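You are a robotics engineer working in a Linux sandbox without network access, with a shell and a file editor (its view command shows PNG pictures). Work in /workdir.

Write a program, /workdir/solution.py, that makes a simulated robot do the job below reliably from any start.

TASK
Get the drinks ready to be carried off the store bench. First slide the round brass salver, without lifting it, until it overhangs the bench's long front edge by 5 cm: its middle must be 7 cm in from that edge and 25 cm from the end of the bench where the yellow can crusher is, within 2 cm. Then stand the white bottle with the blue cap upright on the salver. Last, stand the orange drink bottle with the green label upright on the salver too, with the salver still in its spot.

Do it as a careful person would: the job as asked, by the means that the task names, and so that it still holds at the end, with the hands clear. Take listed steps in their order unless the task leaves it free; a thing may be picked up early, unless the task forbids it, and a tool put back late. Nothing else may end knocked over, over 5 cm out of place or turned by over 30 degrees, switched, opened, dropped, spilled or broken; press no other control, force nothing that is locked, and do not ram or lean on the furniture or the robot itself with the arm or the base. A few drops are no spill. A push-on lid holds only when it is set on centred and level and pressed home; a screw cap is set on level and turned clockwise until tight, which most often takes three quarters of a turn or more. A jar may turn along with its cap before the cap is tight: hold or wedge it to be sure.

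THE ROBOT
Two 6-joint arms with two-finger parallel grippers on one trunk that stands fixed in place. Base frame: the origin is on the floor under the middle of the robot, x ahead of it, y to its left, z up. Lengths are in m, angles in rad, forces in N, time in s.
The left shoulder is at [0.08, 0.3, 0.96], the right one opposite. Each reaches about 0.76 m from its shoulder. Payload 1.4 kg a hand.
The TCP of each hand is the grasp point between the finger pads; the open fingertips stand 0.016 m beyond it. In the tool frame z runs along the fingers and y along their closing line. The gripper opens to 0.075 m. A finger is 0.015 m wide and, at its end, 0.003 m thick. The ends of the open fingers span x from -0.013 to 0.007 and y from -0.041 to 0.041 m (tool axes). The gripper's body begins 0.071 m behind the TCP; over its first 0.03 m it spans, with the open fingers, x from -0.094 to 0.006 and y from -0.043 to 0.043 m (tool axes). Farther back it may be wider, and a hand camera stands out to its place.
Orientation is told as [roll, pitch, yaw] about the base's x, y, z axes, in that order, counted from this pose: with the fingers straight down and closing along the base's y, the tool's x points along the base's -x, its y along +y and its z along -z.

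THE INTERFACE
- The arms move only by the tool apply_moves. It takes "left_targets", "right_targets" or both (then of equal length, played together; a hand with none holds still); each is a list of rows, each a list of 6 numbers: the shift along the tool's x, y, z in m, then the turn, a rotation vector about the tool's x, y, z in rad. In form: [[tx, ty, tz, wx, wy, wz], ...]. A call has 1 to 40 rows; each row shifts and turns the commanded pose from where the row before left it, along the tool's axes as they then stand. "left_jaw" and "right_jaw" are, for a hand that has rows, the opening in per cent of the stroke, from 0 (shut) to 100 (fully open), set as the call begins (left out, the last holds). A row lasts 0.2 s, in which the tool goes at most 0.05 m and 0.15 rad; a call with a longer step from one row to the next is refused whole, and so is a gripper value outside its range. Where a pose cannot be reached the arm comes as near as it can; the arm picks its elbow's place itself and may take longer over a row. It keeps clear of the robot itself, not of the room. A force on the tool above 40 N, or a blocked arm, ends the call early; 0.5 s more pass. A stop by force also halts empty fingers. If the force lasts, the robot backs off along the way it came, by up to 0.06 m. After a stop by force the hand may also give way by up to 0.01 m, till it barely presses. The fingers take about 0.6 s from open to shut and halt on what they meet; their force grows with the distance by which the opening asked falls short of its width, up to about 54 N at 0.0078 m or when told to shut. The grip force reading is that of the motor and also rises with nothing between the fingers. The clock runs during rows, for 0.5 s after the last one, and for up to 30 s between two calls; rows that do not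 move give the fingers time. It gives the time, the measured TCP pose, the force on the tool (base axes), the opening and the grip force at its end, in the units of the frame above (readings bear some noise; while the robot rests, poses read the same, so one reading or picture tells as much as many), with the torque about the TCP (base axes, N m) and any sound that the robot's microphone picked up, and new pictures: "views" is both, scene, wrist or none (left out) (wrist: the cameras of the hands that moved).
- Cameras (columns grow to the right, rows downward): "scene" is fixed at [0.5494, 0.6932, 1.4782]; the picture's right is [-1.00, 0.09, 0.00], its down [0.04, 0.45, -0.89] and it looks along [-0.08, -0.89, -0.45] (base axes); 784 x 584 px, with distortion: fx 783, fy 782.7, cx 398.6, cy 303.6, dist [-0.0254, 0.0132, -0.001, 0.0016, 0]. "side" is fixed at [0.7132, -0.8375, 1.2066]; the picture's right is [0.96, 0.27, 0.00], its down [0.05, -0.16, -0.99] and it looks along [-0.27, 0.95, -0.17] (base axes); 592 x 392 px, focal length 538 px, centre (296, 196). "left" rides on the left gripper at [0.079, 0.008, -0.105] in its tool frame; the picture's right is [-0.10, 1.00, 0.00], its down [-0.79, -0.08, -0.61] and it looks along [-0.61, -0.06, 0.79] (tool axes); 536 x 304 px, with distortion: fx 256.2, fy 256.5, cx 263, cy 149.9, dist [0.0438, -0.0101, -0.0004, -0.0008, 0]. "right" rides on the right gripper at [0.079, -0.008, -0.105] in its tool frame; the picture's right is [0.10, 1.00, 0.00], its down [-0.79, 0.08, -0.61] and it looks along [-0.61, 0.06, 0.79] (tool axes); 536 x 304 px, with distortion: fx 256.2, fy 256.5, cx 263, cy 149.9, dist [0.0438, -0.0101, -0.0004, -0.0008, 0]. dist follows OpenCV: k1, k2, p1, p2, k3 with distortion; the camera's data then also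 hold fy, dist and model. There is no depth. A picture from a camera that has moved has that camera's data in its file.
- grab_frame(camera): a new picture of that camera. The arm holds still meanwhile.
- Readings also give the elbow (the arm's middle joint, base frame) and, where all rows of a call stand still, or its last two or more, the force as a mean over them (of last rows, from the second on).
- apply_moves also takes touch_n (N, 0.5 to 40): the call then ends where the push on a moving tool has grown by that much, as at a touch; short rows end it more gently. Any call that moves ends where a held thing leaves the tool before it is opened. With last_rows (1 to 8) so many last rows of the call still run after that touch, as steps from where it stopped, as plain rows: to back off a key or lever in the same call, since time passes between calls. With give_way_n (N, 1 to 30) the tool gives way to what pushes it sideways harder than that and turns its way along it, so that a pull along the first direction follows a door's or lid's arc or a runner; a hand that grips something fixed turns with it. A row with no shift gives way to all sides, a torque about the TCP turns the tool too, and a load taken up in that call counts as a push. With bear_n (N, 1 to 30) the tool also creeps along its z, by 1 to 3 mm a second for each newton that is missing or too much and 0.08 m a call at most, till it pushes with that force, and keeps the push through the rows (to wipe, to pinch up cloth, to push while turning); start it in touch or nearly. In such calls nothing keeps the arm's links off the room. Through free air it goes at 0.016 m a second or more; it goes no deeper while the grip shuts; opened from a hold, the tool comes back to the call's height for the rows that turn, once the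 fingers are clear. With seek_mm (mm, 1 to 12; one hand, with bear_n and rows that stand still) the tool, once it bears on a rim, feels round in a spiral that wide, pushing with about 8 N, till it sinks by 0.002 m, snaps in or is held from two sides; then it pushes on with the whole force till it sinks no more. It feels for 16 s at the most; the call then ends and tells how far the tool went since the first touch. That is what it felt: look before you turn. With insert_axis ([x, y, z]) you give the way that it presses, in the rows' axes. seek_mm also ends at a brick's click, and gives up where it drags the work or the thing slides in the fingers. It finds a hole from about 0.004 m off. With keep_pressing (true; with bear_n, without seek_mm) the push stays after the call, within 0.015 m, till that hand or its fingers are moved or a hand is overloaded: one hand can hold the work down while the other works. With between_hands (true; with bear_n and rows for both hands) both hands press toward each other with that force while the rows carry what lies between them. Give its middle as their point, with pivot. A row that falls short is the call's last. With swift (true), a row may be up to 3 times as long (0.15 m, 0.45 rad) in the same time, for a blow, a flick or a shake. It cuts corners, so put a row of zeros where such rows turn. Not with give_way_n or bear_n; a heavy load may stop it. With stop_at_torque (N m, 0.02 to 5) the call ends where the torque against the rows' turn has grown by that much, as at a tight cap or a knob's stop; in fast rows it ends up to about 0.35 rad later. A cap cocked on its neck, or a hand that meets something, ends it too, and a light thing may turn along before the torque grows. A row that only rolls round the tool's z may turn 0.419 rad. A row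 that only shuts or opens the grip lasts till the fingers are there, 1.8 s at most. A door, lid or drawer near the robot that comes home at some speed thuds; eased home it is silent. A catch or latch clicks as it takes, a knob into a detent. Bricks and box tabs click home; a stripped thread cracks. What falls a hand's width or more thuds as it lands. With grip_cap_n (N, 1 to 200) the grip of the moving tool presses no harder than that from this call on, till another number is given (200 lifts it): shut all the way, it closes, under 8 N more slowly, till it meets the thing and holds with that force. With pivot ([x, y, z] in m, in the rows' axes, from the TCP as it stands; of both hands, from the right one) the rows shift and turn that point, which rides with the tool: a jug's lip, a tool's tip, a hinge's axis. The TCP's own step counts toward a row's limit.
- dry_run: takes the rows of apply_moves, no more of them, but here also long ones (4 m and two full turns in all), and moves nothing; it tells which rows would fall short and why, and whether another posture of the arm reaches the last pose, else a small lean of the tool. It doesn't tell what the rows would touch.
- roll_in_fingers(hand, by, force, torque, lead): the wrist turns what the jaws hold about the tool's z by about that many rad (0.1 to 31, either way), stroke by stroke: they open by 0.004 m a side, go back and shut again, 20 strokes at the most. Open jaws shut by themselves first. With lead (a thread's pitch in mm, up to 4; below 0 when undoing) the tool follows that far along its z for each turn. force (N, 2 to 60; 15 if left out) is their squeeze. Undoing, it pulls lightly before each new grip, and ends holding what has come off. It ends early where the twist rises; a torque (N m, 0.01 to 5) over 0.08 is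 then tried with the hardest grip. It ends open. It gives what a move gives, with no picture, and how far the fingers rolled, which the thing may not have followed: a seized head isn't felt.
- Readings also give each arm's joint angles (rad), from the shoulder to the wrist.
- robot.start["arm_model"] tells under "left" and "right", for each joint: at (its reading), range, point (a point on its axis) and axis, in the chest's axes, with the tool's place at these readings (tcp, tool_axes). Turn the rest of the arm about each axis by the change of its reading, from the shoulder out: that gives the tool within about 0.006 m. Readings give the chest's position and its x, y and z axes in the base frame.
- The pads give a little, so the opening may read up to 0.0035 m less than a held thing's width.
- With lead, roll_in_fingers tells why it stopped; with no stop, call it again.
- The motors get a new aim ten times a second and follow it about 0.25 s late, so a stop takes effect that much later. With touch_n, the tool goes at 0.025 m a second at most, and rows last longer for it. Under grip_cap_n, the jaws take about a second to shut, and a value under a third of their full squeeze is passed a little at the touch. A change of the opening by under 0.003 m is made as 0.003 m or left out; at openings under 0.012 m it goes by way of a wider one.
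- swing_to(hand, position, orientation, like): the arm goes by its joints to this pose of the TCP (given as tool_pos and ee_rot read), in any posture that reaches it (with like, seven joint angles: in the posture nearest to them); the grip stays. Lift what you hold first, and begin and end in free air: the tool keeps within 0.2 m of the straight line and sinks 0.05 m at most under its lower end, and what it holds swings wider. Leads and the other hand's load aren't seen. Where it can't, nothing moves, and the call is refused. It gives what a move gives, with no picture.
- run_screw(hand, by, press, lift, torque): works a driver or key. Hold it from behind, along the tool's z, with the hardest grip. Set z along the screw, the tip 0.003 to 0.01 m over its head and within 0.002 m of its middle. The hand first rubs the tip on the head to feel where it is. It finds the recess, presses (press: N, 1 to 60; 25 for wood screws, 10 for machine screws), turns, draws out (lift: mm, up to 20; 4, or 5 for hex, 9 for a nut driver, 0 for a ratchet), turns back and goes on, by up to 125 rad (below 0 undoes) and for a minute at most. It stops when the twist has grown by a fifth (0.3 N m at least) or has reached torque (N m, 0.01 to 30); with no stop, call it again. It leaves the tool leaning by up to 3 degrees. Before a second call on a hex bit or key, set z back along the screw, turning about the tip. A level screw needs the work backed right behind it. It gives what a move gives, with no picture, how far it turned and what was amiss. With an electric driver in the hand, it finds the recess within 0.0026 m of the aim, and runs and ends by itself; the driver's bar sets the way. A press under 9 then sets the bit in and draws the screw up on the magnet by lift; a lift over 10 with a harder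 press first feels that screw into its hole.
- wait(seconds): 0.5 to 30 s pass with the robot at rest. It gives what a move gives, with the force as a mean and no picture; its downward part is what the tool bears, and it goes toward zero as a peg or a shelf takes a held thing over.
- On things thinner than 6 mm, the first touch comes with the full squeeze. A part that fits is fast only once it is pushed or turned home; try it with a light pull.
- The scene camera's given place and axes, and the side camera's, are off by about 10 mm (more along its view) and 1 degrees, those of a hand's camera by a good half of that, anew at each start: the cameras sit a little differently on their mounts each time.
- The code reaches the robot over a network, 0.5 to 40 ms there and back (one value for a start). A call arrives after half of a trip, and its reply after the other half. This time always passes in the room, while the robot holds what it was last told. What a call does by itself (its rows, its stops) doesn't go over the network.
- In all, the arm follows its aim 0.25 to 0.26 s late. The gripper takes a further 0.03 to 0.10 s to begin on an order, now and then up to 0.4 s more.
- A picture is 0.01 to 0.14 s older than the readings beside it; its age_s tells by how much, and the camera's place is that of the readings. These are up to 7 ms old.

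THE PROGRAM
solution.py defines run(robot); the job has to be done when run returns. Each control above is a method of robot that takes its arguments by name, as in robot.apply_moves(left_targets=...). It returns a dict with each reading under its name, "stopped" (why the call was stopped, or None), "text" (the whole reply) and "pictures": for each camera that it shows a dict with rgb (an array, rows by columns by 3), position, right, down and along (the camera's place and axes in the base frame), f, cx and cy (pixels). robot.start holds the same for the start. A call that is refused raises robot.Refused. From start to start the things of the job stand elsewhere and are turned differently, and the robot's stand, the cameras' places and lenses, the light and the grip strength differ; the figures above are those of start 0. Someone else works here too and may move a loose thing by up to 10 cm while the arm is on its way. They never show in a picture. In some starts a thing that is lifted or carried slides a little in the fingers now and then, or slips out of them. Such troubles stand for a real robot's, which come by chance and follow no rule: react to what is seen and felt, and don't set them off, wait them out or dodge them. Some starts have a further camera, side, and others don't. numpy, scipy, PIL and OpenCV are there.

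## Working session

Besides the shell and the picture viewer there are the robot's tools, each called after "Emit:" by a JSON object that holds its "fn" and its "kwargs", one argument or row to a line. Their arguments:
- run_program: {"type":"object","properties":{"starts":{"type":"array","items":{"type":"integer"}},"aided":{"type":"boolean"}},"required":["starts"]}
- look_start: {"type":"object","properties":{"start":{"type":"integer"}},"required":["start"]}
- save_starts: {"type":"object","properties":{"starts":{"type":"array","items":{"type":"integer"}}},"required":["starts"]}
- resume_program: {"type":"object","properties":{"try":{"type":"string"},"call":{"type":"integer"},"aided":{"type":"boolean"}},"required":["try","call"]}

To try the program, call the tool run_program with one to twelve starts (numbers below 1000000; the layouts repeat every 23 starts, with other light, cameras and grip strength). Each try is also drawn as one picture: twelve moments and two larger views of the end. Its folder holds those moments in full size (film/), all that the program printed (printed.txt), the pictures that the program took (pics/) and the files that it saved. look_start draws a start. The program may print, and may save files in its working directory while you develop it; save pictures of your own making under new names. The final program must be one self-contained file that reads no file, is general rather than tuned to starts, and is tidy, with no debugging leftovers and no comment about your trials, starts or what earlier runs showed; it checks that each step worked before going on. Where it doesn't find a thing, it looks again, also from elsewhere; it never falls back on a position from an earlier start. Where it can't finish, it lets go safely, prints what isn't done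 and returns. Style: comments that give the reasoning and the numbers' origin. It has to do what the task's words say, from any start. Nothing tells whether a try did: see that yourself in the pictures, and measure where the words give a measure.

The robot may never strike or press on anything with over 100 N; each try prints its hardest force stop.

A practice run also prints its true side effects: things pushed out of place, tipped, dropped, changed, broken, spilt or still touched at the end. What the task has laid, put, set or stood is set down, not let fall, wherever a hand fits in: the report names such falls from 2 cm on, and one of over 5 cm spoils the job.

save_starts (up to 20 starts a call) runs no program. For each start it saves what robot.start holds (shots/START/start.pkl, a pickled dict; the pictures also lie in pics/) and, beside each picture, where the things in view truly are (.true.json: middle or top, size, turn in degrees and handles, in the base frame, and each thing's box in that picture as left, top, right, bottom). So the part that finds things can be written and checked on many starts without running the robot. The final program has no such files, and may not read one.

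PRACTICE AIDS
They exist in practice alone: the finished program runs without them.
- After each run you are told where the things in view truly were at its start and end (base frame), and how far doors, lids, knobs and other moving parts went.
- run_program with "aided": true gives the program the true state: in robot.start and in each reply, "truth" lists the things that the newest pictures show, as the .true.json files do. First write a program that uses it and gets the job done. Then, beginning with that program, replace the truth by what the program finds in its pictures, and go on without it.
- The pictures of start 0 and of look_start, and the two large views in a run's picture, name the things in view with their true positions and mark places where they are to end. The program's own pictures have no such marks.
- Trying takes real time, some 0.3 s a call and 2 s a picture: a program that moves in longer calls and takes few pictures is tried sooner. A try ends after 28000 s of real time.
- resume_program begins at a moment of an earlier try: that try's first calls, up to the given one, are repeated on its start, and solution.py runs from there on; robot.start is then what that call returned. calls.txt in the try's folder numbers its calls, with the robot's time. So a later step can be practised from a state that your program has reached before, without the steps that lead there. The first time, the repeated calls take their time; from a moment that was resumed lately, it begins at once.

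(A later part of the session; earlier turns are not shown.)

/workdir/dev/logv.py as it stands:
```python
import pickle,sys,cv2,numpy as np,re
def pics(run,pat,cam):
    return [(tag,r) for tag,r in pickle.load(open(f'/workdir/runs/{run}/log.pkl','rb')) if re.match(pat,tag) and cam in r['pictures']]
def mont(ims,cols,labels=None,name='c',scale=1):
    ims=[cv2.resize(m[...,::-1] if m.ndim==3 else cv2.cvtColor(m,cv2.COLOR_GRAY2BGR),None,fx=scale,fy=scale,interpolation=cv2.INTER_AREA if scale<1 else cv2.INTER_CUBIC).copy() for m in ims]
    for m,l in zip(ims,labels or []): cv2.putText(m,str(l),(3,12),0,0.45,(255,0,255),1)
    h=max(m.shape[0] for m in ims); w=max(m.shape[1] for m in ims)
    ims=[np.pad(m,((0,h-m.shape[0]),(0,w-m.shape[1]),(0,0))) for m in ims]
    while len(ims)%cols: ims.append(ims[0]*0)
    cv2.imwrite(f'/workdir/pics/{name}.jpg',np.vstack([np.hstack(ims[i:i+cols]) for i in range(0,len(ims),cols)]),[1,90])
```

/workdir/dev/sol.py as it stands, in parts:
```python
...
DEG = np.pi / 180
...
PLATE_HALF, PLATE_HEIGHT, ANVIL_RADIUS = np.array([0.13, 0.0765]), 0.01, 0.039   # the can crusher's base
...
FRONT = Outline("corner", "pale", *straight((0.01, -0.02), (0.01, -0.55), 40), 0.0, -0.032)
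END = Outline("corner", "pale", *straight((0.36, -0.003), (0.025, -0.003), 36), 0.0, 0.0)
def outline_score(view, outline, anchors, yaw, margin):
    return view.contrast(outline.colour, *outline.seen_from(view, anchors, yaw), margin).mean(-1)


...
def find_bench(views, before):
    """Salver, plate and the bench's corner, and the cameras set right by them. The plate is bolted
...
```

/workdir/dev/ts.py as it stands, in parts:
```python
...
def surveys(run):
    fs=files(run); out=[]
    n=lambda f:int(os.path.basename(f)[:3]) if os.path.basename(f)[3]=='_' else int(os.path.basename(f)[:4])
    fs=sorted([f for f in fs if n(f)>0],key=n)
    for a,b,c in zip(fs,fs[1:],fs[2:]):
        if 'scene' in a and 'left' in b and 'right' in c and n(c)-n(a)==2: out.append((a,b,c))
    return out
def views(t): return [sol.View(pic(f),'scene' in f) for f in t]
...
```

```bash
cd /workdir && sed -n 830,1260p solution.py
```

```text
@dataclass
class Hold:
    """How a hand has a bottle. The dip stays while it is carried, so that the bottle stays upright."""
    arm: Arm
    bottle: Bottle
    height: float
    dip: float

    @property
    def width(self):
        return 2 * (self.bottle.radius if self.height == self.bottle.waist else CAP_RADIUS)

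    def pose(self, xy, z, skew):
        """For the bottle's foot at xy and z. The fingers point by skew past the line from the arm's foot."""
        axes = pointing(self.arm.azimuth(xy) + skew, self.dip)
        return Pose(at_height(xy, z + self.height) - axes @ PAD, axes)


class Carry:
    """A bottle's way over the bench, in stations, with the fingers' skew at each."""

    def __init__(self, hold, way, skews):
        self.hold, self.way, self.skews = hold, way, skews
        self.shift, self.twist = np.zeros(3), np.eye(3)

    def pose(self, k, z):
        pose = self.hold.pose(self.way[k], z, self.skews[k])
        return Pose(pose.p + self.shift, pose.R @ self.twist)

    def anchor(self, gripping, z):
        """The grip on the bottle, while it still stands at height z, tells how the readings differ from the plan."""
        planned = self.hold.pose(self.way[0], z, self.skews[0])
        self.shift, self.twist = gripping.p - planned.p, planned.R.T @ gripping.R


def holds(arms, bottle):
    """Holds and their costs. The waist is better, since a bottle that slips then stays between the fingers
    and cannot topple. But the hand's camera hangs under the fingers and the gripper's body stands over
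    them, so level and steep hands fit only at the neck."""
    for arm in arms:
        for dip in 24, 30, 18, 13:
            yield abs(dip - 24) / 30, Hold(arm, bottle, bottle.waist, dip * DEG)
        for dip in 20, 10, 30, 0, 42, -8, 55, -15:
            yield 5 + abs(dip - 20) / 30, Hold(arm, bottle, bottle.neck, dip * DEG)


def plan_carry(arms, layout, bottle, goals):
    """The best hold, goal and way for a bottle. Goals are pairs of a cost and a place."""
    start = layout.places[bottle].foot[:2]

    def skew_at(hold, xy):
        options = []
        for skew in np.array([0, -15, 15, -30, 30, -50, 50, -70, 70]) * DEG:
            if 2 * abs(skew) < least(options):
                grip = hold.pose(xy, layout.floor(xy), skew)
                poses = [grip.shifted(1.5 * CARRY * UP), *reversed(lead_in(grip))]
                options.append((2 * abs(skew) + strain(hold.arm, poses, OPEN, layout, bottle), skew))
        return min(options)

    ends = []
    for cost, hold in holds(arms, bottle):
        if cost < least(ends) + 2:
            more, first = skew_at(hold, start)
            cost += more + length(start - hold.arm.foot)
            for dislike, goal in goals:
                if cost + dislike < least(ends) + 2:
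                    more, last = skew_at(hold, goal)
                    ends.append((cost + dislike + more, hold, first, last, goal))

    options = []
    for cost, hold, first, last, goal in sorted(ends, key=lambda end: end[0])[:8]:
        vias = grid((start + goal) / 2, 0.2, 0.04)
        detours = 5 * (length(vias - start) + length(vias - goal) - length(goal - start))
        for k in np.argsort(detours):
            if cost + detours[k] >= least(options):
                break
            way = stations([start, vias[k], goal], 0.015)
            room = layout.room(bottle_balls(bottle, Place(at_height(way[1:, None], BENCH_Z + CARRY), UP)), bottle)
            total = cost + detours[k] + tightness(room)
            if total < least(options) and layout.inset(way).min() >= min(0.05, *layout.inset(way[[0, -1]])):
                carry = Carry(hold, way, np.linspace(first, last, len(way)))
                poses = [carry.pose(k, layout.floor(way[k]) + CARRY) for k in range(0, len(way), 2)]
                options.append((total + strain(hold.arm, poses, hold.width, layout, bottle), carry))
    return best(options, f"no hand can move the {bottle.name} without touching something else")


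def places_on_salver(layout, bottle):
    """The bottles stand 10 cm apart, which leaves room for the open fingers, and along the bench's
    edge or inside of that line, so that their weight cannot tip the salver. The first takes the side
    away from the second, which then need not be carried round it."""
    other = layout.places[ORANGE if bottle is WHITE else WHITE].foot[:2]
    far = np.sign((layout.salver - other) @ layout.inward[1]) or 1.0
    offsets = [(0.0, 0.0, 0.05), (2.0, 0.0, 0.058), (4.0, 0.035, 0.04), (5.0, 0.055, 0.0), (6.0, 0.0, -0.05)]
    return [(dislike, layout.salver + np.array([ahead, far * aside]) @ layout.inward) for dislike, ahead, aside in offsets]


def places_aside(layout, bottle, lane):
    """Free places on the bench's front half, as near to the bottle as keeps it out of the lane, a broken line."""
    spots = grid(layout.places[bottle].foot[:2], 0.3, 0.03)
    depth = (spots - layout.plate) @ layout.inward[0]
    spots = spots[(depth < 0) & (layout.inset(spots) > 0.05) & (layout.floor(spots, 0.05) == BENCH_Z)]
    away = length(spots[:, None] - stations(lane, 0.02)).min(1)
    costs = 100 * np.maximum(0.18 - away, 0) + 5 * length(spots - layout.places[bottle].foot[:2])
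    return [(costs[k], spots[k]) for k in np.argsort(costs)[:8]]


# ---------------------------------------------------------------------------------- the job

# Joint angles at which a hand is drawn back, 30 cm clear of the bottles, and its camera looks over the
# work. The first pair is the usual one, the others are for looking from elsewhere.
POSTS = [{"left": [-0.18, -0.5, 1.22, 1.47, 1.38, -1.88], "right": [1.0, -0.43, 1.07, 1.48, 2.15, -1.9]},
         {"left": [0.41, -0.9, 1.57, 1.48, 1.93, -1.45], "right": [0.0, -0.9, 1.57, 1.48, 0.74, 1.9]},
         {"left": [0.72, -0.49, 1.04, 1.48, 2.02, -1.9], "right": [0.74, -0.88, 1.72, 1.48, 1.55, 0.37]}]
PRESS = 10.0    # N on the salver. The pads grip brass better than brass grips the bench, so it follows them.
PATIENCE = 24   # each attempt at a step uses up 1, or what its trouble costs


class Job:
    def __init__(self, robot):
        self.robot = robot
        self.arms = [Arm(robot, "right"), Arm(robot, "left")]
        self.post = POSTS[0]
        self.layout = None
        self.fixes = {}        # the cameras' corrections from the last survey
        self.sightings = {WHITE: [], ORANGE: []}   # where a glance has seen a bottle unexpectedly
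        self.slipped = set()   # bottles that were lifted but not set down as planned
        self.drags = 0
        self.steps = {"sliding the salver to its spot": self.slide_salver,
                      "standing the white bottle on the salver": functools.partial(self.serve, WHITE),
                      "standing the orange bottle on the salver": functools.partial(self.serve, ORANGE)}

    # Looking

    def view(self, camera, fix=None):
        return View(self.robot.grab_frame(camera=camera)["pictures"][camera], camera == "scene", fix)

    def survey(self):
        """Finds everything afresh, with both hands out of the way; failing that, from their other posts."""
        for post in [self.post] + [post for post in POSTS if post is not self.post]:
            if post is not self.post:
                self.post = post
                for arm in self.arms:
                    self.take_post(arm)
            views = {camera: self.view(camera) for camera in ("scene", "left", "right")}
            try:
                layout = find_bench(list(views.values()), self.layout)
                print("SURVEY salver", layout.salver, "off", ((layout.salver - layout.spot) * 1000).round(), "corner", layout.corner, "plate", (layout.plate - layout.corner) @ layout.inward.T)   #D
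                layout.places = {bottle: find_bottle(views.values(), bottle, layout) for bottle in (WHITE, ORANGE)}
            except Trouble as trouble:
                complaint = str(trouble)
                print("  survey:", complaint)   #D
                continue
            self.layout, self.fixes = layout, {camera: view.fix for camera, view in views.items()}
            return
        raise Trouble(complaint)

    def glance(self, busy, tolerance=0.012, carried=None):
        """Makes sure that salver and bottles are where the layout has them, by the cameras that have stood
        still since the survey. The busy arm may hide a thing, so it counts as moved only if it shows
        clearly, and clearly better, somewhere else. The search is a little wider than a colleague's 10 cm."""
        layout = self.layout
        views = [self.view(camera, fix) for camera, fix in self.fixes.items() if camera != busy.side]

        def salver_score(middles, margin):
            return sum(outline_score(view, SALVER, middles, layout.yaw, margin) for view in views)

        middle, score = search(salver_score, layout.salver, 0.13)
        line = ["  glance %d %.2f/%.2f;" % (1000 * length(middle - layout.salver), score, salver_score(layout.salver, 0.012))]   #D
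        if length(middle - layout.salver) > tolerance and score > max(0.5, 1.4 * salver_score(layout.salver, 0.012)):
            print(*line)   #D
            raise Moved("the salver is not where it should be")
        for bottle, known in layout.places.items():
            if bottle is not carried:
                place, score = find_standing(views, bottle, layout, known.foot[:2], 0.12)
                line += ["%d %.2f/%.2f;" % (1000 * length(place.foot - known.foot), score, bottle_score(views, bottle, known.foot))]   #D
                # One camera alone puts a bottle up to 2 cm off. What a survey has looked into is no news.
                news = length(place.foot - [known.foot, *self.sightings[bottle]]).min() > 0.025
                if news and score > max(0.5, 1.4 * bottle_score(views, bottle, known.foot)):
                    self.sightings[bottle].append(place.foot)
                    print(*line)   #D
                    raise Moved(f"the {bottle.name} is not where it should be")
        print(*line)   #D

    def look_close(self, arm, bottle, near, reach, cap_in_view=True):
        """Where the bottle is as the arm's own readings count, which are up to 3 cm off the truth. As
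        read, it also leans by the wrist's error, and sideways that matters: the open fingers pass
        the bottle's waist with less than 1 cm to spare."""
        view = self.view(arm.side)
        view.fix[:3] = mount_error(view, arm.pose)
        if not cap_in_view:
            band = find_band(view, bottle, near.at(bottle.stripe))
            if band is None:
                raise Moved(f"the {bottle.name} is not between the fingers")
            return Place(band - bottle.stripe * near.axis, near.axis)
        cap, score = find_cap(view, bottle, near.at(bottle.cap), reach)
        print("  cap", ((cap - near.at(bottle.cap)) * 1000).round(), "%.2f" % score)   #D
        if score < 0.55 or length(cap - near.at(bottle.cap)) > 1.3 * reach:   # over half of its outline has to show
            raise Moved(f"the {bottle.name}'s cap is not where it should be")
        band = find_band(view, bottle, cap - (bottle.cap - bottle.stripe) * UP)
        axis = UP if band is None else unit(cap - band)
        return Place(cap - bottle.cap * axis, axis)

    # Getting out of the way

    def take_post(self, arm, *by_way_of):
        arm.sweep(by_way_of, self.post[arm.side])
        if arm.gap < OPEN - 0.005:
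            arm.jaw(OPEN)   # the camera looks between the fingers

    def raise_hands(self):
        """The hands begin about level with the bench's top and close to it: back first, then up."""
        for arm in self.arms:
            back = Pose(np.r_[0.27, arm.pose.p[1], max(arm.pose.p[2], BENCH_Z)], arm.pose.R)
            arm.follow(arm.pose.line_to(back, 0.03) + back.line_to(back.shifted([-0.02, 0, 0.1]), 0.03))
            self.take_post(arm)

    def clear_hands(self):
        """A hand that has been at work backs out by its fingers' length, rises and returns to its post."""
        for arm in self.arms:
            if length(arm.pose.p - arm.forward(np.array(self.post[arm.side]))[0].p) > 0.06:
                arm.go(arm.pose.backed(0.08), 0.012)
                self.take_post(arm, aloft(arm.pose.backed(0.03)))

    # The salver

    def drag(self, plan):
        """Presses the shut fingertips on the salver and draws it along, in legs too short for them to
        skid off its rim unseen."""
        arm, touch = plan.arm, plan.pose(plan.way[0])
        arm.jaw(0.0)
        arm.sweep(lead_in(touch.shifted(HOVER * UP)))
        self.glance(arm)
        try:
            arm.go(touch.shifted(-0.008 * UP), 0.006)   # the press takes the soft arm down by up to 4 cm more
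            arm.bear(PRESS * UP)
            self.glance(arm)
            self.drags += 1
            tip = arm.pose.carry(TIP)
            print("  touch", ((tip - touch.carry(TIP)) * 1000).round())   #D
            for a, b in zip(plan.way, plan.way[1:]):
                along = unit(b - a)
                arm.bear(PRESS * np.r_[-0.45 * along, 1])   # about the friction of metal on a smooth top
                end = plan.pose(tip[:2] + b - plan.way[0] + 0.006 * along, tip[2])   # the wrist has some 6 mm of play
                arm.go(end, 0.008)
                self.layout.salver = self.layout.salver + b - a
                self.glance(arm, 0.035)
            arm.settle(end)
            print("  drag end", ((arm.pose.p - end.p) * 1000).round(), arm.reading[arm.side + "_force"])   #D
        finally:
            arm.bear(np.zeros(3))
            arm.go(arm.pose.shifted(HOVER * UP))

    def slide_salver(self):
        """Drags the salver, or first puts a bottle aside that is in its way or in the hand's."""
        layout = self.layout
        way, blocker = salver_way(layout)
        if not blocker:
            try:
                self.drag(plan_drag(self.arms, layout, way))
                return
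            except NoWay:
                blocker = min(layout.places, key=lambda bottle: layout.off_salver(layout.places[bottle].foot[:2]))
        self.move(blocker, places_aside(layout, blocker, way))

    # The bottles

    def grip(self, carry):
        """Brings the open fingers round the bottle, guided by the hand's own camera, and shuts them."""
        hold = carry.hold
        arm, bottle = hold.arm, hold.bottle
        place = self.layout.places[bottle]
        axes = carry.pose(0, place.foot[2]).R
        # The first look is from the cap's height, where the readings' error cannot bring the camera onto the bench.
        high, far = lead_in(Pose(place.at(bottle.neck) - axes @ PAD, axes))[:2]
        arm.sweep([high])
        self.glance(arm)
        arm.go(far, 0.02)
        self.glance(arm)
        place = self.look_close(arm, bottle, place, 0.048)
        # It lines up just short of the bottle, then goes in. Each pose is checked, as friction leaves some error.
        for short, allowed in (0.055, np.array([0.01, 0.004, 0.015])), (0.0, np.array([0.006, 0.004, 0.007])):
            cap_in_view = short > 0 or hold.height == bottle.neck   # at the waist, the gripper's body hides it
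            for _ in range(4):
                goal = Pose(place.at(hold.height) - axes @ PAD, axes).backed(short)
                arm.go(goal, 0.01)
                arm.settle(goal)
                place = self.look_close(arm, bottle, place, 0.024, cap_in_view)
                miss = np.abs((place.at(hold.height) - arm.pose.backed(-short).carry(PAD)) @ axes)
                print("    miss", (miss * 1000).round())   #D
                if np.all(miss < allowed):
                    break
            if np.any(miss > 2 * allowed):
                raise Trouble(f"the hand does not line up with the {bottle.name}")
        arm.jaw(0.0, force=10)   # slowly at first, so that the finger that touches first does not topple it
        arm.jaw(0.0)
        print("  gap", arm.gap)   #D
        if abs(arm.gap - hold.width) > 0.009:   # the pads give by up to 3.5 mm, and the neck is thinner than the cap
            raise Trouble(f"the fingers have not got hold of the {bottle.name}")

    def transport(self, carry):
        """Lifts the gripped bottle, takes it along the way and lowers it there."""
        layout, hold = self.layout, carry.hold
        arm, bottle = hold.arm, hold.bottle
        gap, gripped = arm.gap, skin(self.view(arm.side), arm.pose.carry(PAD), hold.width / 2)
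        print("    hang ref")   #D

        def sag():
            """How far the bottle has slid down. A little is made up for; more calls for a new grip."""
            slide = slide_between(gripped, skin(self.view(arm.side), arm.pose.carry(PAD), hold.width / 2))
            if abs(slide) > 0.015 or abs(arm.gap - gap) > 0.004:
                raise Trouble(f"the {bottle.name} has slid in the fingers")
            return max(slide, 0.0)

        # It rises only where it has to, 3 cm before a rim.
        heights = np.maximum.accumulate(layout.floor(carry.way, bottle.radius + 0.03)) + CARRY
        slid = 0.0
        arm.bear(-bottle.weight * UP)
        for height, leg in itertools.groupby(range(1, len(heights)), key=heights.__getitem__):
            leg = list(leg)
            arm.go(carry.pose(leg[0] - 1, height + slid), 0.007)
            arm.settle(carry.pose(leg[0] - 1, height + slid), 0.005)
            print("  leg %.3f" % height, ((arm.pose.p - carry.pose(leg[0] - 1, height + slid).p) * 1000).round(), arm.gap)   #D
            slid = sag()
            # The first piece is 6 cm, so that a bottle that has come to hang too low cannot push the salver far.
            for piece in filter(None, (leg[:4], leg[4:])):
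                arm.follow([carry.pose(k, height + slid) for k in piece])
                print("   end", ((arm.pose.p - carry.pose(piece[-1], height + slid).p) * 1000).round(), arm.gap)   #D
                slid = sag()
        self.glance(arm, 0.025, bottle)
        arm.go(carry.pose(-1, layout.floor(carry.way[-1]) + slid - 0.006), 0.005)   # the hand trails by some 6 mm
        arm.set_down()
        print("  down", ((arm.pose.p - carry.pose(-1, layout.floor(carry.way[-1])).p) * 1000).round())   #D

    def abandon(self, carry, all_the_way):
        """Ends a carry that has gone wrong. If the fingers still have the bottle, if only by the neck,
        they take it back along the way, at least as far as its whole bottom finds a level floor."""
        arm, bottle = carry.hold.arm, carry.hold.bottle
        arm.jaw(0.0)
        way = [carry.pose(k, BENCH_Z) for k in range(len(carry.way))]
        here = np.argmin([length((pose.p - arm.pose.p)[:2]) for pose in way])
        level = np.flatnonzero(self.layout.level(carry.way[:here + 1], bottle.radius + 0.01))
        safe = 0 if all_the_way else max(level, default=0)
        print("  slip: gap", arm.gap, "here", here, "safe", safe, "of", len(way))   #D
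        if arm.gap < CAP_RADIUS:
            return
        if safe < here:
            lift = arm.pose.p + CARRY * UP - way[here].p
            arm.go(way[here].shifted(lift), 0.005, -bottle.weight * UP)
            arm.follow([pose.shifted(lift) for pose in reversed(way[safe:here])])
            arm.go(arm.pose.shifted(-CARRY * UP), 0.005)
        arm.set_down()

    def move(self, bottle, goals):
        """Stands the bottle on the best of these places."""
        carry = plan_carry(self.arms, self.layout, bottle, goals)
        arm = carry.hold.arm
        try:
            self.grip(carry)
            carry.anchor(arm.pose, self.layout.places[bottle].foot[2])
            self.slipped.add(bottle)
            try:
                self.transport(carry)
            except Trouble as trouble:
                self.abandon(carry, isinstance(trouble, Moved))
                raise
            self.slipped.remove(bottle)
        finally:
            arm.load = np.zeros(3)
            arm.jaw(OPEN)

    def serve(self, bottle):
        """Stands the bottle on the salver, or first shifts the other one, if that is in the way: between
        the arms and this one, or between either and the salver."""
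        layout, other = self.layout, ORANGE if bottle is WHITE else WHITE
        try:
            self.move(bottle, places_on_salver(layout, bottle))
        except NoWay:
            if layout.served(other):
                self.move(other, places_on_salver(layout, other))
                return
            xy = layout.places[bottle].foot[:2]
            foot = min(self.arms, key=lambda arm: length(arm.foot - xy)).foot
            self.move(other, places_aside(layout, other, [foot, xy, layout.salver, foot]))

    # The whole

    def open_steps(self):
        """What the last survey shows to be left to do, in the task's order."""
        layout = self.layout
        if layout is None:
            return list(self.steps)
        served = [layout.served(bottle) and bottle not in self.slipped for bottle in (WHITE, ORANGE)]
        # The task allows 2 cm, of which the survey's own error takes up to 8 mm. While the salver is
        # bare, a second or third drag costs little.
        allowed = 0.007 if self.drags < 3 and not any(map(layout.served, layout.places)) else 0.012
        done = [length(layout.salver - layout.spot) <= allowed, *served]
        return [name for name, is_done in zip(self.steps, done) if not is_done]

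    def work(self):
        self.raise_hands()
        self.survey()
        patience = PATIENCE
        while self.open_steps() and patience > 0:
            name = self.open_steps()[0]
            print("STEP", name, round(max(arm.reading["time"] for arm in self.arms)))   #D
            try:
                self.steps[name]()
                patience -= 1
            except Trouble as trouble:
                print(f"While {name}, {trouble}.")
                patience -= trouble.cost
            self.clear_hands()
            self.survey()


def run(robot):
    np.set_printoptions(precision=3, suppress=True, linewidth=200)   #D
    import sys, builtins; LOG = open("log.txt", "w", 1)   #D
    globals()["print"] = lambda *a: (builtins.print(*a, file=LOG), str(a[0])[:4] in ("Whil", "Not ", "Stop") and builtins.print(" ".join(map(str, a)).replace("While standing the ", "").replace(" bottle on the salver", "").replace("the left arm was stopped in", "")[:110]))   #D
    job = Job(robot)
    try:
        job.work()
    except (Trouble, robot.Refused) as trouble:
        print(f"Stopping, as {trouble}.")
    if job.open_steps():
        print("Not done: " + "; ".join(job.open_steps()) + ".")
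    else:
        print("Done: the salver is in its spot with both bottles upright on it.")
```

```bash
cd /workdir/dev && python3 sumr.py 017; cat ../runs/017_start41/log.txt
```

```text
41 RESURVEY (44,-139) RESURVEY (44,-209) R65d !! (67,-282) R65d (6,-16) R65d (5,3) L24W... g52 Z-1 z2 Z-1 z3 z1 s3 (4,3) L24O.. g57 Z-2 z8 z-2 Z3 z5 h3 z1 h3 s1 (4,2)
42 (38,-103) R60d (1,1) L24W.. g54 Z-2 h2 z2 h3 Z1 h3 z-0 h3 z10 h3 s1 (1,2) L24O.. g58 Z-5 z-1 Z3 z4 z-2 s2 (2,0)
43 (58,-150) R65d (-1,6) L24W.. g52 Z0 z8 z5 s2 (-2,6) L18O.. g57 Z-4 z-10 z-2 Z2 z2 z-0 s3 (-2,7)
44 (37,-66) R65d (7,2) L24W.. g52 Z-0 z7 z6 s1 (6,3) L13O.. g58 Z-5 z-14 z-1 Z0 z5 z3 s7 (7,2)
  shares [0.6 0.8 0.7 0.9 0.9 0.9 0.8 0.5 0.8 0.3 0.3 0.2] yaw -0.4
  shares [0.6 0.8 0.7 0.9 0.9 0.9 0.9 0.5 0.7 0.2 0.3 0.2] yaw -0.3
  shares [0.6 0.8 0.7 0.9 0.9 0.9 0.9 0.5 0.8 0.2 0.3 0.2] yaw -0.3
  survey: the salver, the can crusher and the bench's edges are not all in sight
  shares [0.6 0.9 0.9 0.9 0.9 1.  0.8 0.5 0.9 0.5 0.2 0.4] yaw -0.6
SURVEY salver [ 0.461 -0.169] off [  44. -139.] corner [0.35  0.221] plate [0.359 0.229]
   white bottle [0.442 0.219 0.9  ] 0.11
  survey: the white bottle is not seen standing on the bench
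  shares [0.5 0.8 1.  0.8 0.9 0.8 0.8 0.7 0.6 0.6 0.7 0.6] yaw -0.2
SURVEY salver [ 0.46  -0.172] off [  44. -209.] corner [0.347 0.287] plate [0.359 0.299]
   white bottle [0.431 0.24  0.9  ] 2.1
   orange bottle [0.596 0.238 0.9  ] 2.59
STEP sliding the salver to its spot 33
  plan cost 0.5 right dip 65 h 0 [0. 0.] [ 0.46  -0.172  0.438 -0.067  0.416  0.037]
  glance 12 1.57/1.44; 3 1.08/1.08; 1 1.69/1.69;
  glance 75 1.58/0.18;
While sliding the salver to its spot, the salver is not where it should be.
  shares [0.6 0.8 0.9 0.8 0.9 0.9 1.  0.7 0.5 0.5 0.7 0.5] yaw -0.7
SURVEY salver [ 0.482 -0.243] off [  67. -282.] corner [0.347 0.29 ] plate [0.364 0.301]
   white bottle [0.434 0.243 0.9  ] 2.08
   orange bottle [0.6  0.24 0.9 ] 2.58
STEP sliding the salver to its spot 55
  plan cost 0.5 right dip 65 h 0 [0. 0.] [ 0.482 -0.243  0.441 -0.073  0.414  0.039]
  glance 8 1.62/1.54; 1 1.07/1.07; 1 1.71/1.71;
  glance 8 1.54/1.45; 1 1.07/1.07; 1 1.70/1.70;
  touch [-1. -0.  2.]
  glance 28 1.57/0.83; 1 1.07/1.07; 1 1.71/1.71;
  glance 14 1.43/1.04; 1 1.07/1.07; 1 1.71/1.71;
  glance 12 1.33/0.88; 1 1.05/1.05; 1 1.70/1.70;
  glance 20 1.15/0.66; 2 0.95/0.95; 1 1.70/1.70;
  glance 21 1.24/0.59; 1 0.76/0.76; 1 1.71/1.71;
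  drag end [-3.  0.  2.] [1.6, -3.0, 17.6]
  shares [0.5 0.8 0.9 0.9 0.9 0.7 0.6 0.6 0.4 0.5 0.6 0.6] yaw -0.2
SURVEY salver [0.425 0.02 ] off [  6. -16.] corner [0.35  0.286] plate [0.36  0.299]
   white bottle [0.434 0.239 0.9  ] 2.08
   orange bottle [0.6   0.238 0.9  ] 2.56
STEP sliding the salver to its spot 98
  plan cost 0.5 right dip 65 h 0 [0. 0.] [0.425 0.02  0.419 0.036 0.419 0.036]
  glance 0 1.43/1.43; 3 0.84/0.84; 1 1.69/1.69;
  glance 5 1.24/1.18; 3 0.64/0.64; 1 1.69/1.69;
  touch [-1. -0.  2.]
  glance 21 1.21/0.75; 2 0.56/0.56; 1 1.69/1.69;
  drag end [3. 4. 1.] [-0.3, -6.4, 13.9]
  shares [0.5 0.7 1.  0.9 0.9 0.8 0.6 0.7 0.4 0.6 0.7 0.6] yaw -0.3
SURVEY salver [0.423 0.039] off [5. 3.] corner [0.35  0.286] plate [0.36  0.299]
   white bottle [0.433 0.238 0.9  ] 2.06
   orange bottle [0.6   0.237 0.9  ] 2.57
STEP standing the white bottle on the salver 126
  plan cost 0.4 left dip 24 h 0.095 [0. 0.] [ 0.433  0.238  0.428  0.114  0.423 -0.011]
  glance 4 1.79/1.79; 2 1.59/1.59; 2 1.76/1.74;
  glance 4 1.80/1.79; 2 1.59/1.59; 2 1.76/1.74;
  cap [-1. 12.  8.] 0.98
    band 0.06 0
  cap [ 1. -2.  1.] 0.86
    band 0.62 -1
    miss [2. 1. 1.]
    band 0.36 -10
    miss [ 2. 10.  1.]
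    band 0.62 5
    miss [2. 3. 0.]
  gap 0.0525
    hang ref
  leg 0.920 [-0.  1. -1.] 0.0525
    hang 0 0.97 0.07
   end [-0.  0.  2.] 0.0525
    hang 0 0.95 0.06
  leg 0.938 [ 1. -1. -1.] 0.0525
    hang 1 0.93 0.05
   end [-3.  3.  3.] 0.0525
    hang 0 0.98 0.04
   end [-0.  2.  1.] 0.0525
    hang 0 0.97 0.04
  glance 0 1.56/1.56; 2 1.21/1.19;
  sank 3 0.0525
  down [ 3. -3.  1.]
  shares [0.4 0.6 0.9 0.8 0.9 0.8 0.6 0.7 0.5 0.8 0.8 0.8] yaw -0.2
SURVEY salver [0.422 0.039] off [4. 3.] corner [0.349 0.287] plate [0.361 0.299]
   white bottle [ 0.428 -0.002  0.918] 2.03
   orange bottle [0.599 0.238 0.9  ] 2.56
STEP standing the orange bottle on the salver 168
  plan cost 2.2 left dip 24 h 0.11 [  0. -30.] [0.599 0.238 0.511 0.164 0.422 0.089]
  glance 4 1.66/1.65; 1 1.49/1.49; 2 1.75/1.74;
  glance 4 1.65/1.64; 1 1.49/1.49; 2 1.73/1.73;
  cap [-8. 11.  6.] 1.00
    band 0.00 -16
  cap [ 5. -3.  3.] 0.98
    band 0.74 -6
    miss [8. 1. 4.]
    band 0.77 -2
    miss [2. 2. 0.]
  gap 0.057
    hang ref
  leg 0.920 [ 2. -0. -2.] 0.057
    hang 0 0.98 0.26
   end [1. 3. 8.] 0.057
    hang 0 0.91 0.29
   end [ 2. -0. -2.] 0.057
    hang 0 0.94 0.27
  leg 0.938 [-1. -1.  3.] 0.057
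    hang 0 0.94 0.27
   end [5. 2. 5.] 0.0563
    hang 3 0.87 0.26
   end [-0.  1.  1.] 0.0563
    hang 3 0.81 0.25
  glance 5 1.53/1.51; 1 1.50/1.50;
  sank 1 0.0563
  down [-1. -1.  4.]
  shares [0.5 0.6 0.8 0.9 0.9 0.8 0.5 0.7 0.5 0.9 0.9 0.6] yaw -0.3
SURVEY salver [0.421 0.038] off [4. 2.] corner [0.349 0.287] plate [0.361 0.299]
   white bottle [ 0.428 -0.003  0.918] 2.05
   orange bottle [0.418 0.093 0.918] 1.74
Done: the salver is in its spot with both bottles upright on it.
```

View /workdir/runs/017_start41/film.png

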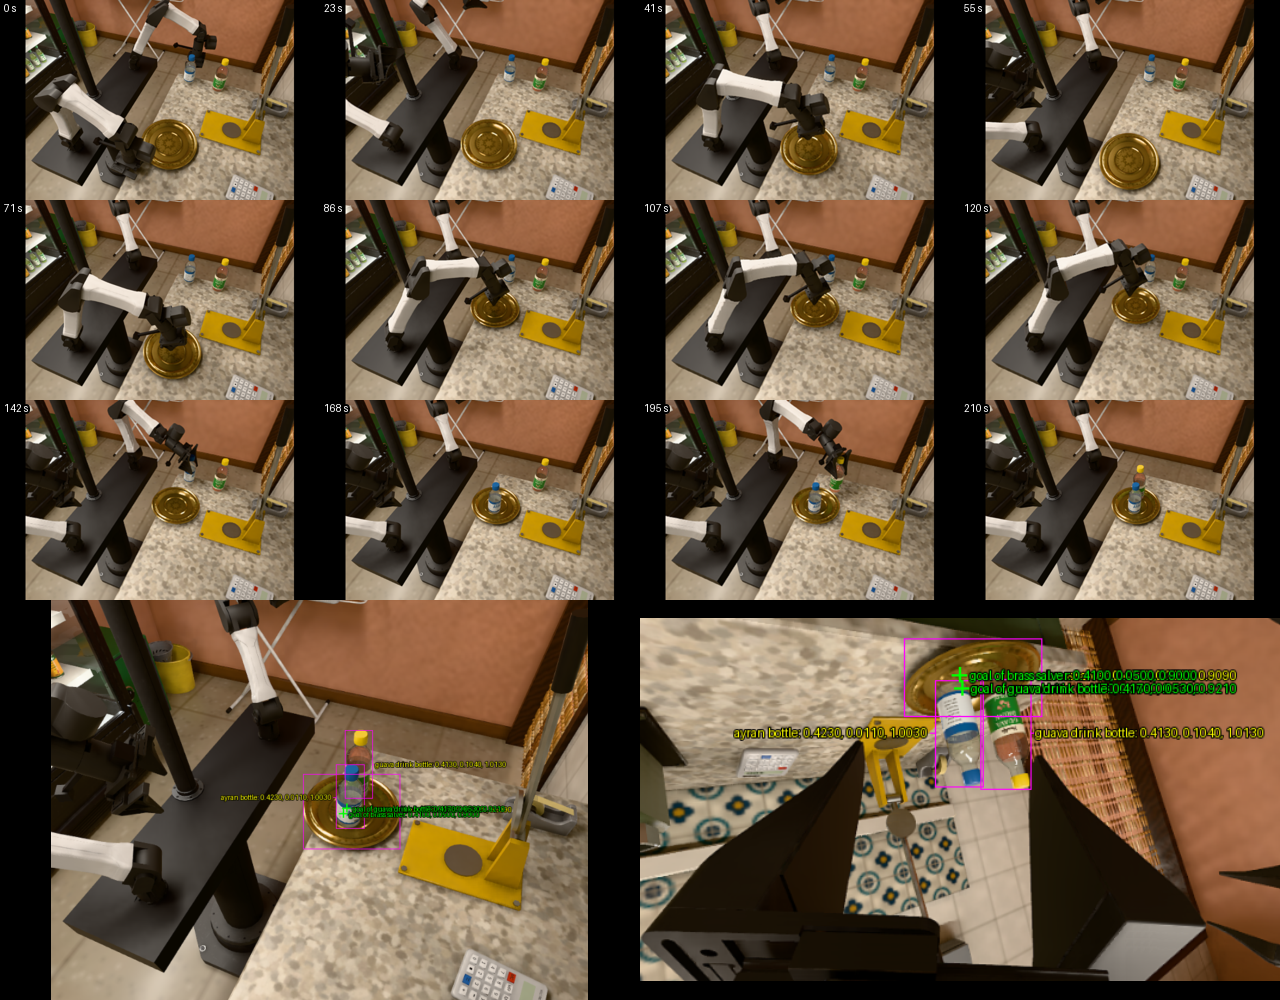

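```bash
cd /workdir/dev && ls ../runs/017_start41/pics | head -30; cat pv.py; ls; cat ts*.py | head -120
```

```text
000_left.json
000_left.png
000_right.json
000_right.png
000_scene.json
000_scene.png
000_side.json
000_side.png
007_scene.json
007_scene.png
008_left.json
008_left.png
009_right.json
009_right.png
013_scene.json
013_scene.png
014_left.json
014_left.png
015_right.json
015_right.png
019_scene.json
019_scene.png
020_left.json
020_left.png
021_right.json
021_right.png
025_scene.json
025_scene.png
026_left.json
026_left.png
import json,glob,cv2,numpy as np
from logv import mont
def pic(f):
    p=json.load(open(f[:-4]+'.json')); p['rgb']=cv2.imread(f)[...,::-1].copy(); return p
def files(run,cam=''): return sorted(glob.glob(f'/workdir/runs/{run}/pics/*{cam}.png'))
def close(run,cam='left'): return [f for f in files(run,cam)[1:] if json.load(open(f[:-4]+'.json'))['position'][2]<1.2]
base_exp.py
build.sh
cal.py
common.py
e1.py
e2.py
ed.py
ev.py
ev2.py
ev3.py
exp3.py
fing.pkl
fing.py
fing2.py
fing3.py
hp.py
hp2.py
kin.py
logv.py
mont.py
p0_head.py
p1_arm.py
p2_layout.py
p3_see.py
p4_bottles.py
p5_plan.py
p6_job.py
pv.py
sol.py
sol_v1.py
stub_job.py
sumr.py
t1.py
t2.py
tdrag.py
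tplan.py
truefix.pkl
truth.py
ts.py
ts2.py
ts3.py
ts4.py
watchopt.py
import sys,re,os,numpy as np
from pv import *
import sol
np.set_printoptions(precision=3, suppress=True, linewidth=200)
def surveys(run):
    fs=files(run); out=[]
    n=lambda f:int(os.path.basename(f)[:3]) if os.path.basename(f)[3]=='_' else int(os.path.basename(f)[:4])
    fs=sorted([f for f in fs if n(f)>0],key=n)
    for a,b,c in zip(fs,fs[1:],fs[2:]):
        if 'scene' in a and 'left' in b and 'right' in c and n(c)-n(a)==2: out.append((a,b,c))
    return out
def views(t): return [sol.View(pic(f),'scene' in f) for f in t]
if __name__=='__main__':
    L=None
    for t in surveys(sys.argv[1])[:int(sys.argv[2])]:
        V=views(t); L=sol.find_bench(V,L)
        def rep(): print('   off',((L.salver-L.spot)*1000).round(),'plate',(L.plate-L.corner)@L.inward.T,'yaw %.1f'%(L.yaw/sol.DEG),*[np.r_[v.fix[:3]*1000,v.fix[3:]/sol.DEG*10].round().astype(int) for v in V])
        rep()
        for k in range(2):
            sol.adjust(V,(sol.SALVER,sol.PLATE,sol.FRONT,sol.END),L,0.008); rep()
from ts import *
import cv2
def draw(f,v,L,crop=None):
    im=cv2.imread(f); S=2; im=cv2.resize(im,None,fx=S,fy=S,interpolation=cv2.INTER_CUBIC)
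    for o in (sol.SALVER,sol.PLATE,sol.FRONT,sol.END):
        p,n=o.seen_from(v,getattr(L,o.anchor),L.yaw)
        for u in v.pixels(p): cv2.circle(im,tuple(((u+.5)*S-.5).round().astype(int).tolist()),1,(0,0,255),-1)
        found,rays,h,s=sol.trace(v,o,L,0.008)
        if len(found):
            for u in v.pixels(v.camera().carry(rays)): cv2.circle(im,tuple(((u+.5)*S-.5).round().astype(int).tolist()),1,(255,255,0),-1)
    c=(v.pixels(sol.at_height(L.salver,0.9))*S).astype(int)
    x0=int(np.clip(c[0]-270,0,im.shape[1]-540)); y0=int(np.clip(c[1]-170,0,im.shape[0]-340))
    return im[y0:y0+340,x0:x0+540]
if __name__=='__main__':
    T=surveys(sys.argv[1]); L0=sol.find_bench(views(T[0]),None); rows=[]
    for k in map(int,sys.argv[2:]):
        V=views(T[k]); L=sol.find_bench(V,L0); rows.append(np.hstack([draw(f,v,L) for f,v in zip(T[k],V)]))
    cv2.imwrite('/workdir/pics/c.jpg',np.vstack(rows))
from ts import *
from truth import *
import cv2
from multiprocessing import Pool
sol.print=lambda *a:None
def var(V,mode):
    for v in V:
        if mode:
            k=int(v.focal[0]/mode)//2*2+1
            v.maps['yellow']=cv2.morphologyEx(v.maps['yellow'],cv2.MORPH_CLOSE,cv2.getStructuringElement(cv2.MORPH_ELLIPSE,(k,k)))
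    return V
MODES=eval(sys.argv[1])
def job(a):
    r,s=a; T=surveys(f'{r}_start{s}'); true=np.array(END[r][s])-1000*(np.array(CORNER[s%23])+[.07,-.25]); out=[]
    for mode in MODES:
        L0=sol.find_bench(var(views(T[0]),mode),None); e=[]
        for t in T[-3:]:
            try: L=sol.find_bench(var(views(t),mode),L0); e.append(true-1000*(L.salver-L.spot))
            except sol.Trouble: print('fail',a,mode); e.append([4,0])
        out.append(e)
    return out
if __name__=='__main__':
    A=[(r,s) for r in END for s in END[r]]
    with Pool(2) as p: E=np.array(p.map(job,A))
    for m,mode in enumerate(MODES):
        e=E[:,m].reshape(-1,2); d=sol.length(E[:,m]-np.median(e,0)).max(1)
        print(mode,'median',np.median(e,0).round(1),'sd',e.std(0).round(1),'worst',[(A[k],round(d[k],1).item()) for k in np.argsort(-d)[:5]])
from ts import *
import glob
from sol import *
from multiprocessing import Pool
sol.print=lambda *a:None
def job(r):
    T=surveys(r); L=None; out=[]
    for t in [T[0],T[-2],T[-1]]:
        V=views(t)
        try: L=find_bench(V,L)
        except Trouble: continue
        for b in WHITE,ORANGE:
            spots=grid(L.corner+np.array([0.25,0.3])@L.inward,0.3,0.006); spots=spots[L.inset(spots)>-0.03]
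            s=bottle_score(V,b,at_height(spots,L.floor(spots)),UP); far=length(spots-spots[s.argmax()])>0.04
            out.append((round(float(s[far].max()/s.max()),2),round(float(s.max()),2),b.name[0],r,t[0][-13:-10]))
    return out
if __name__=='__main__':
    R=[os.path.basename(d) for d in sorted(glob.glob('/workdir/runs/'+sys.argv[1]+'_*'))]
    with Pool(2) as p: O=sum(p.map(job,R),[])
    print(len(O)); print(sorted(O)[-10:]); print(sorted(O,key=lambda o:o[1])[:10])
```

```bash
cd /workdir/dev && cat build.sh logv.py | head -50; python3 - <<'E'
import cv2,numpy as np
r='/workdir/runs/017_start41/pics/'
rows=[]
for a in (7,13,19):
    s=cv2.imread(r+'%03d_scene.png'%a); l=cv2.imread(r+'%03d_left.png'%(a+1)); q=cv2.imread(r+'%03d_right.png'%(a+2))
    s=cv2.copyMakeBorder(s,0,608-s.shape[0],0,0,0)
    rows.append(np.hstack([s,np.vstack([l,q])]))
cv2.imwrite('/workdir/pics/c.jpg',np.vstack(rows[:2]))
E
```

```text
#!/bin/bash
cd /workdir/dev
if [ "$1" = final ]; then cat p[0-9]_*.py | grep -v '#D$' > ../solution.py; else cat p[0-9]_*.py > ../solution.py; fi
cat p[0-9]_*.py > sol.py
python3 -c "import ast;ast.parse(open('/workdir/solution.py').read())"; wc -l ../solution.py
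import pickle,sys,cv2,numpy as np,re
def pics(run,pat,cam):
    return [(tag,r) for tag,r in pickle.load(open(f'/workdir/runs/{run}/log.pkl','rb')) if re.match(pat,tag) and cam in r['pictures']]
def mont(ims,cols,labels=None,name='c',scale=1):
    ims=[cv2.resize(m[...,::-1] if m.ndim==3 else cv2.cvtColor(m,cv2.COLOR_GRAY2BGR),None,fx=scale,fy=scale,interpolation=cv2.INTER_AREA if scale<1 else cv2.INTER_CUBIC).copy() for m in ims]
    for m,l in zip(ims,labels or []): cv2.putText(m,str(l),(3,12),0,0.45,(255,0,255),1)
    h=max(m.shape[0] for m in ims); w=max(m.shape[1] for m in ims)
    ims=[np.pad(m,((0,h-m.shape[0]),(0,w-m.shape[1]),(0,0))) for m in ims]
    while len(ims)%cols: ims.append(ims[0]*0)
    cv2.imwrite(f'/workdir/pics/{name}.jpg',np.vstack([np.hstack(ims[i:i+cols]) for i in range(0,len(ims),cols)]),[1,90])
```

View /workdir/pics/c.jpg

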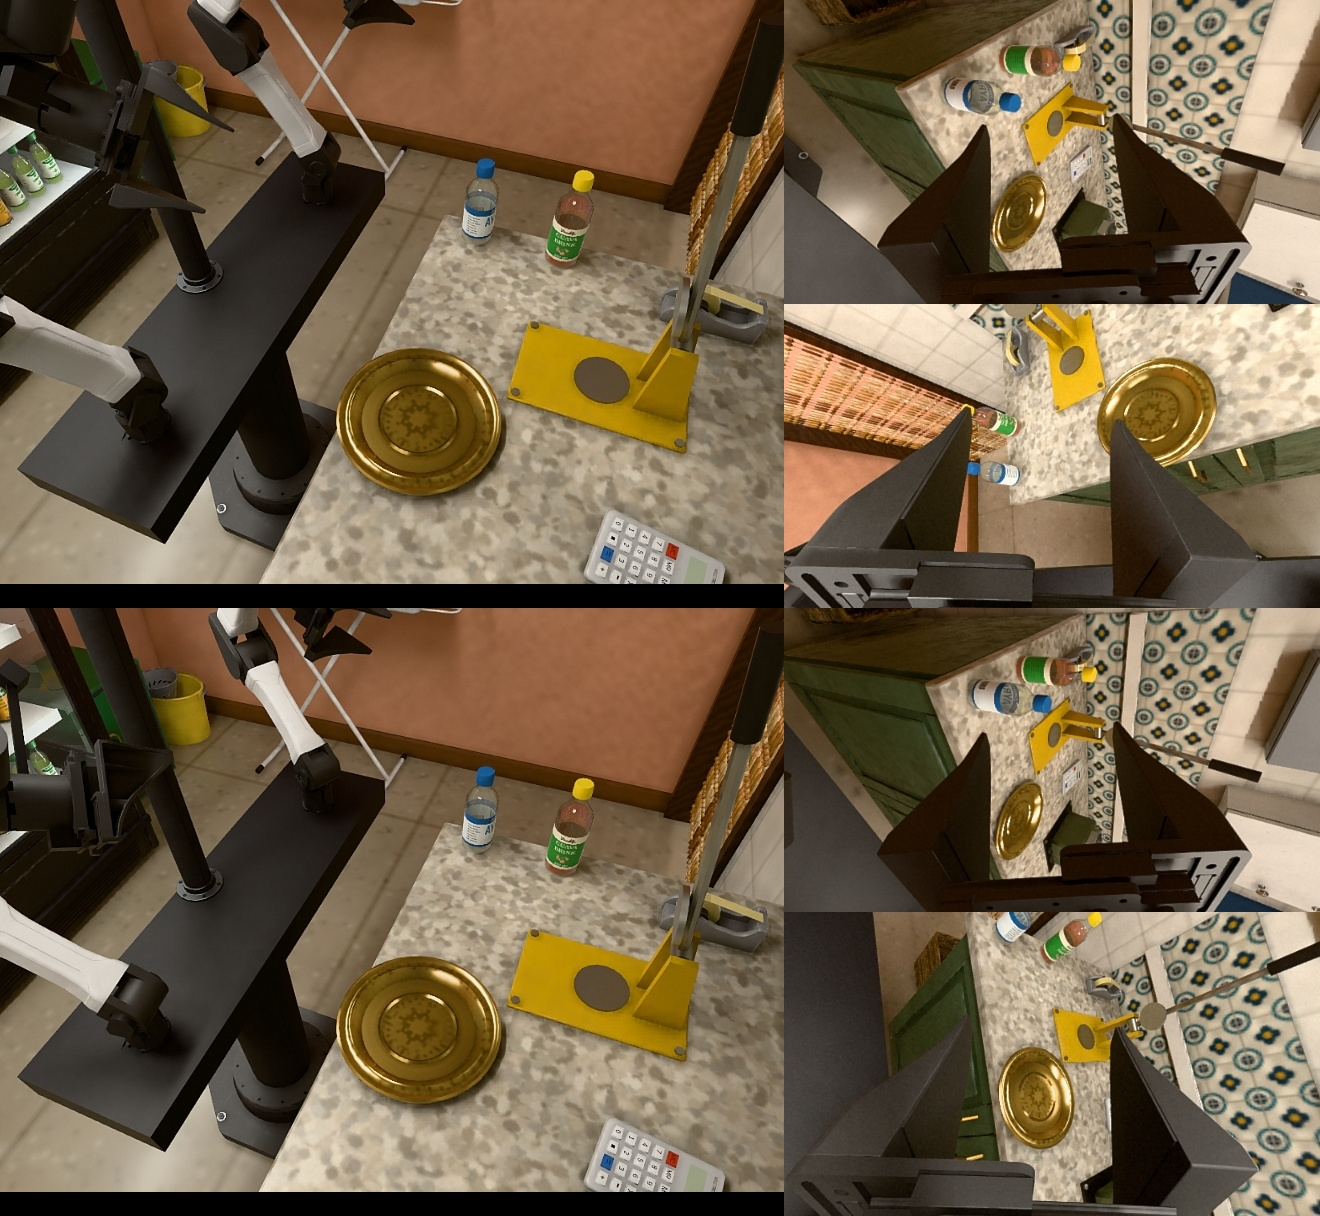

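```bash
cd /workdir/dev && cat > tc.py <<'E'
from ts import *
from sol import *
def fc(views, layout):
    corner = layout.plate - np.array([0.3, 0.25]) @ layout.inward
    for _ in range(2):
        for outline, inward, half in zip((FRONT, END), layout.inward, PLATE_HALF):
            least = max(half, (layout.plate - layout.salver) @ inward) + 0.01
            depths = least + np.arange(0.0, 0.4, 0.003)
            corners = corner + np.outer((layout.plate - corner) @ inward - depths, inward)
            raw=np.array([outline_score(view, outline, corners, layout.yaw, 0.012) for view in views])
            scores = np.sort(raw, 0)
            k=np.maximum(scores[:-1], 0).sum(0).argmax()
            corner = corners[k]
            print('FE'[outline is END],'pick',depths[k].round(3),raw[:,k],'peaks',depths[raw.argmax(1)],raw.max(1))
    print([np.r_[v.fix[:3]*1000,v.fix[3:]/DEG*10].round() for v in views])
    return corner
sol.find_corner=fc
for t in surveys(sys.argv[1])[:int(sys.argv[2])]:
    try: find_bench(views(t),None)
    except Trouble as e: print(e)
    print()
E
python3 tc.py 017_start41 3
```

```text
F pick 0.364 [0.574 0.335 0.685] peaks [0.493 0.37  0.361] [0.741 0.457 0.734]
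E pick 0.21 [0.353 0.349 0.342] peaks [0.483 0.308 0.447] [0.734 0.937 0.476]
F pick 0.364 [0.587 0.336 0.706] peaks [0.493 0.37  0.361] [0.743 0.456 0.744]
E pick 0.21 [0.353 0.349 0.342] peaks [0.483 0.308 0.447] [0.734 0.937 0.476]
[array([ -2.,  -1.,  -2., -11., -15.,  -5.]), array([ -1.,  -3.,  -9., -38.,  -4.,  38.]), array([  3.,   4., -17., -24., -11., -24.])]
  shares [0.6 0.8 0.7 0.9 0.9 0.9 0.8 0.5 0.8 0.3 0.3 0.2] yaw -0.4
F pick 0.364 [0.575 0.339 0.687] peaks [0.49  0.37  0.361] [0.741 0.459 0.736]
E pick 0.21 [0.354 0.351 0.339] peaks [0.483 0.308 0.444] [0.735 0.937 0.478]
F pick 0.364 [0.587 0.342 0.708] peaks [0.493 0.37  0.361] [0.742 0.458 0.745]
E pick 0.21 [0.354 0.351 0.339] peaks [0.483 0.308 0.444] [0.735 0.937 0.478]
[array([ -2.,  -1.,  -4., -11., -15.,  -6.]), array([ -2.,  -5.,  -9., -37.,  -5.,  39.]), array([  4.,   5., -16., -25., -11., -24.])]
  shares [0.6 0.8 0.7 0.9 0.9 0.9 0.9 0.5 0.7 0.2 0.3 0.2] yaw -0.3
F pick 0.364 [0.573 0.346 0.676] peaks [0.49  0.37  0.358] [0.741 0.46  0.745]
E pick 0.21 [0.355 0.352 0.338] peaks [0.483 0.311 0.447] [0.737 0.937 0.475]
F pick 0.364 [0.587 0.349 0.699] peaks [0.49  0.37  0.358] [0.742 0.458 0.75 ]
E pick 0.21 [0.355 0.352 0.338] peaks [0.483 0.311 0.447] [0.737 0.937 0.475]
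[array([ -3.,   0.,  -4., -11., -16.,  -6.]), array([ -1.,  -4.,  -8., -37.,  -3.,  39.]), array([  4.,   4., -19., -22., -12., -23.])]
  shares [0.6 0.8 0.7 0.9 0.9 0.9 0.9 0.5 0.8 0.2 0.3 0.2] yaw -0.3
the salver, the can crusher and the bench's edges are not all in sight

F pick 0.356 [0.611 0.49  0.915] peaks [0.491 0.35  0.353] [0.737 0.519 0.929]
E pick 0.224 [0.465 0.272 0.423] peaks [0.486 0.302 0.225] [0.697 0.952 0.423]
F pick 0.356 [0.633 0.489 0.854] peaks [0.491 0.35  0.353] [0.738 0.517 0.876]
E pick 0.224 [0.465 0.272 0.423] peaks [0.486 0.302 0.225] [0.697 0.952 0.423]
[array([-17.,   6., -10.,  -7.,  -6.,  -3.]), array([ -4.,   1.,  -5., -36.,   3.,  37.]), array([ 21.,  -7., -12.,   0.,  29., -25.])]
  shares [0.6 0.9 0.9 0.9 0.9 1.  0.8 0.5 0.9 0.5 0.2 0.4] yaw -0.6

F pick 0.353 [0.548 0.528 0.535] peaks [0.491 0.365 0.347] [0.738 0.659 0.571]
E pick 0.306 [0.317 0.921 0.403] peaks [0.486 0.305 0.311] [0.717 0.921 0.452]
F pick 0.353 [0.515 0.583 0.617] peaks [0.491 0.368 0.347] [0.778 0.65  0.646]
E pick 0.306 [0.317 0.921 0.403] peaks [0.486 0.305 0.311] [0.717 0.921 0.452]
[array([-15.,   3., -10.,  -7.,  -7.,  -4.]), array([ -6.,   4.,  -8., -34.,   2.,  22.]), array([ 21.,  -7.,   3.,  -0.,  11., -23.])]
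  shares [0.5 0.8 1.  0.8 0.9 0.8 0.8 0.7 0.6 0.6 0.7 0.6] yaw -0.2
```

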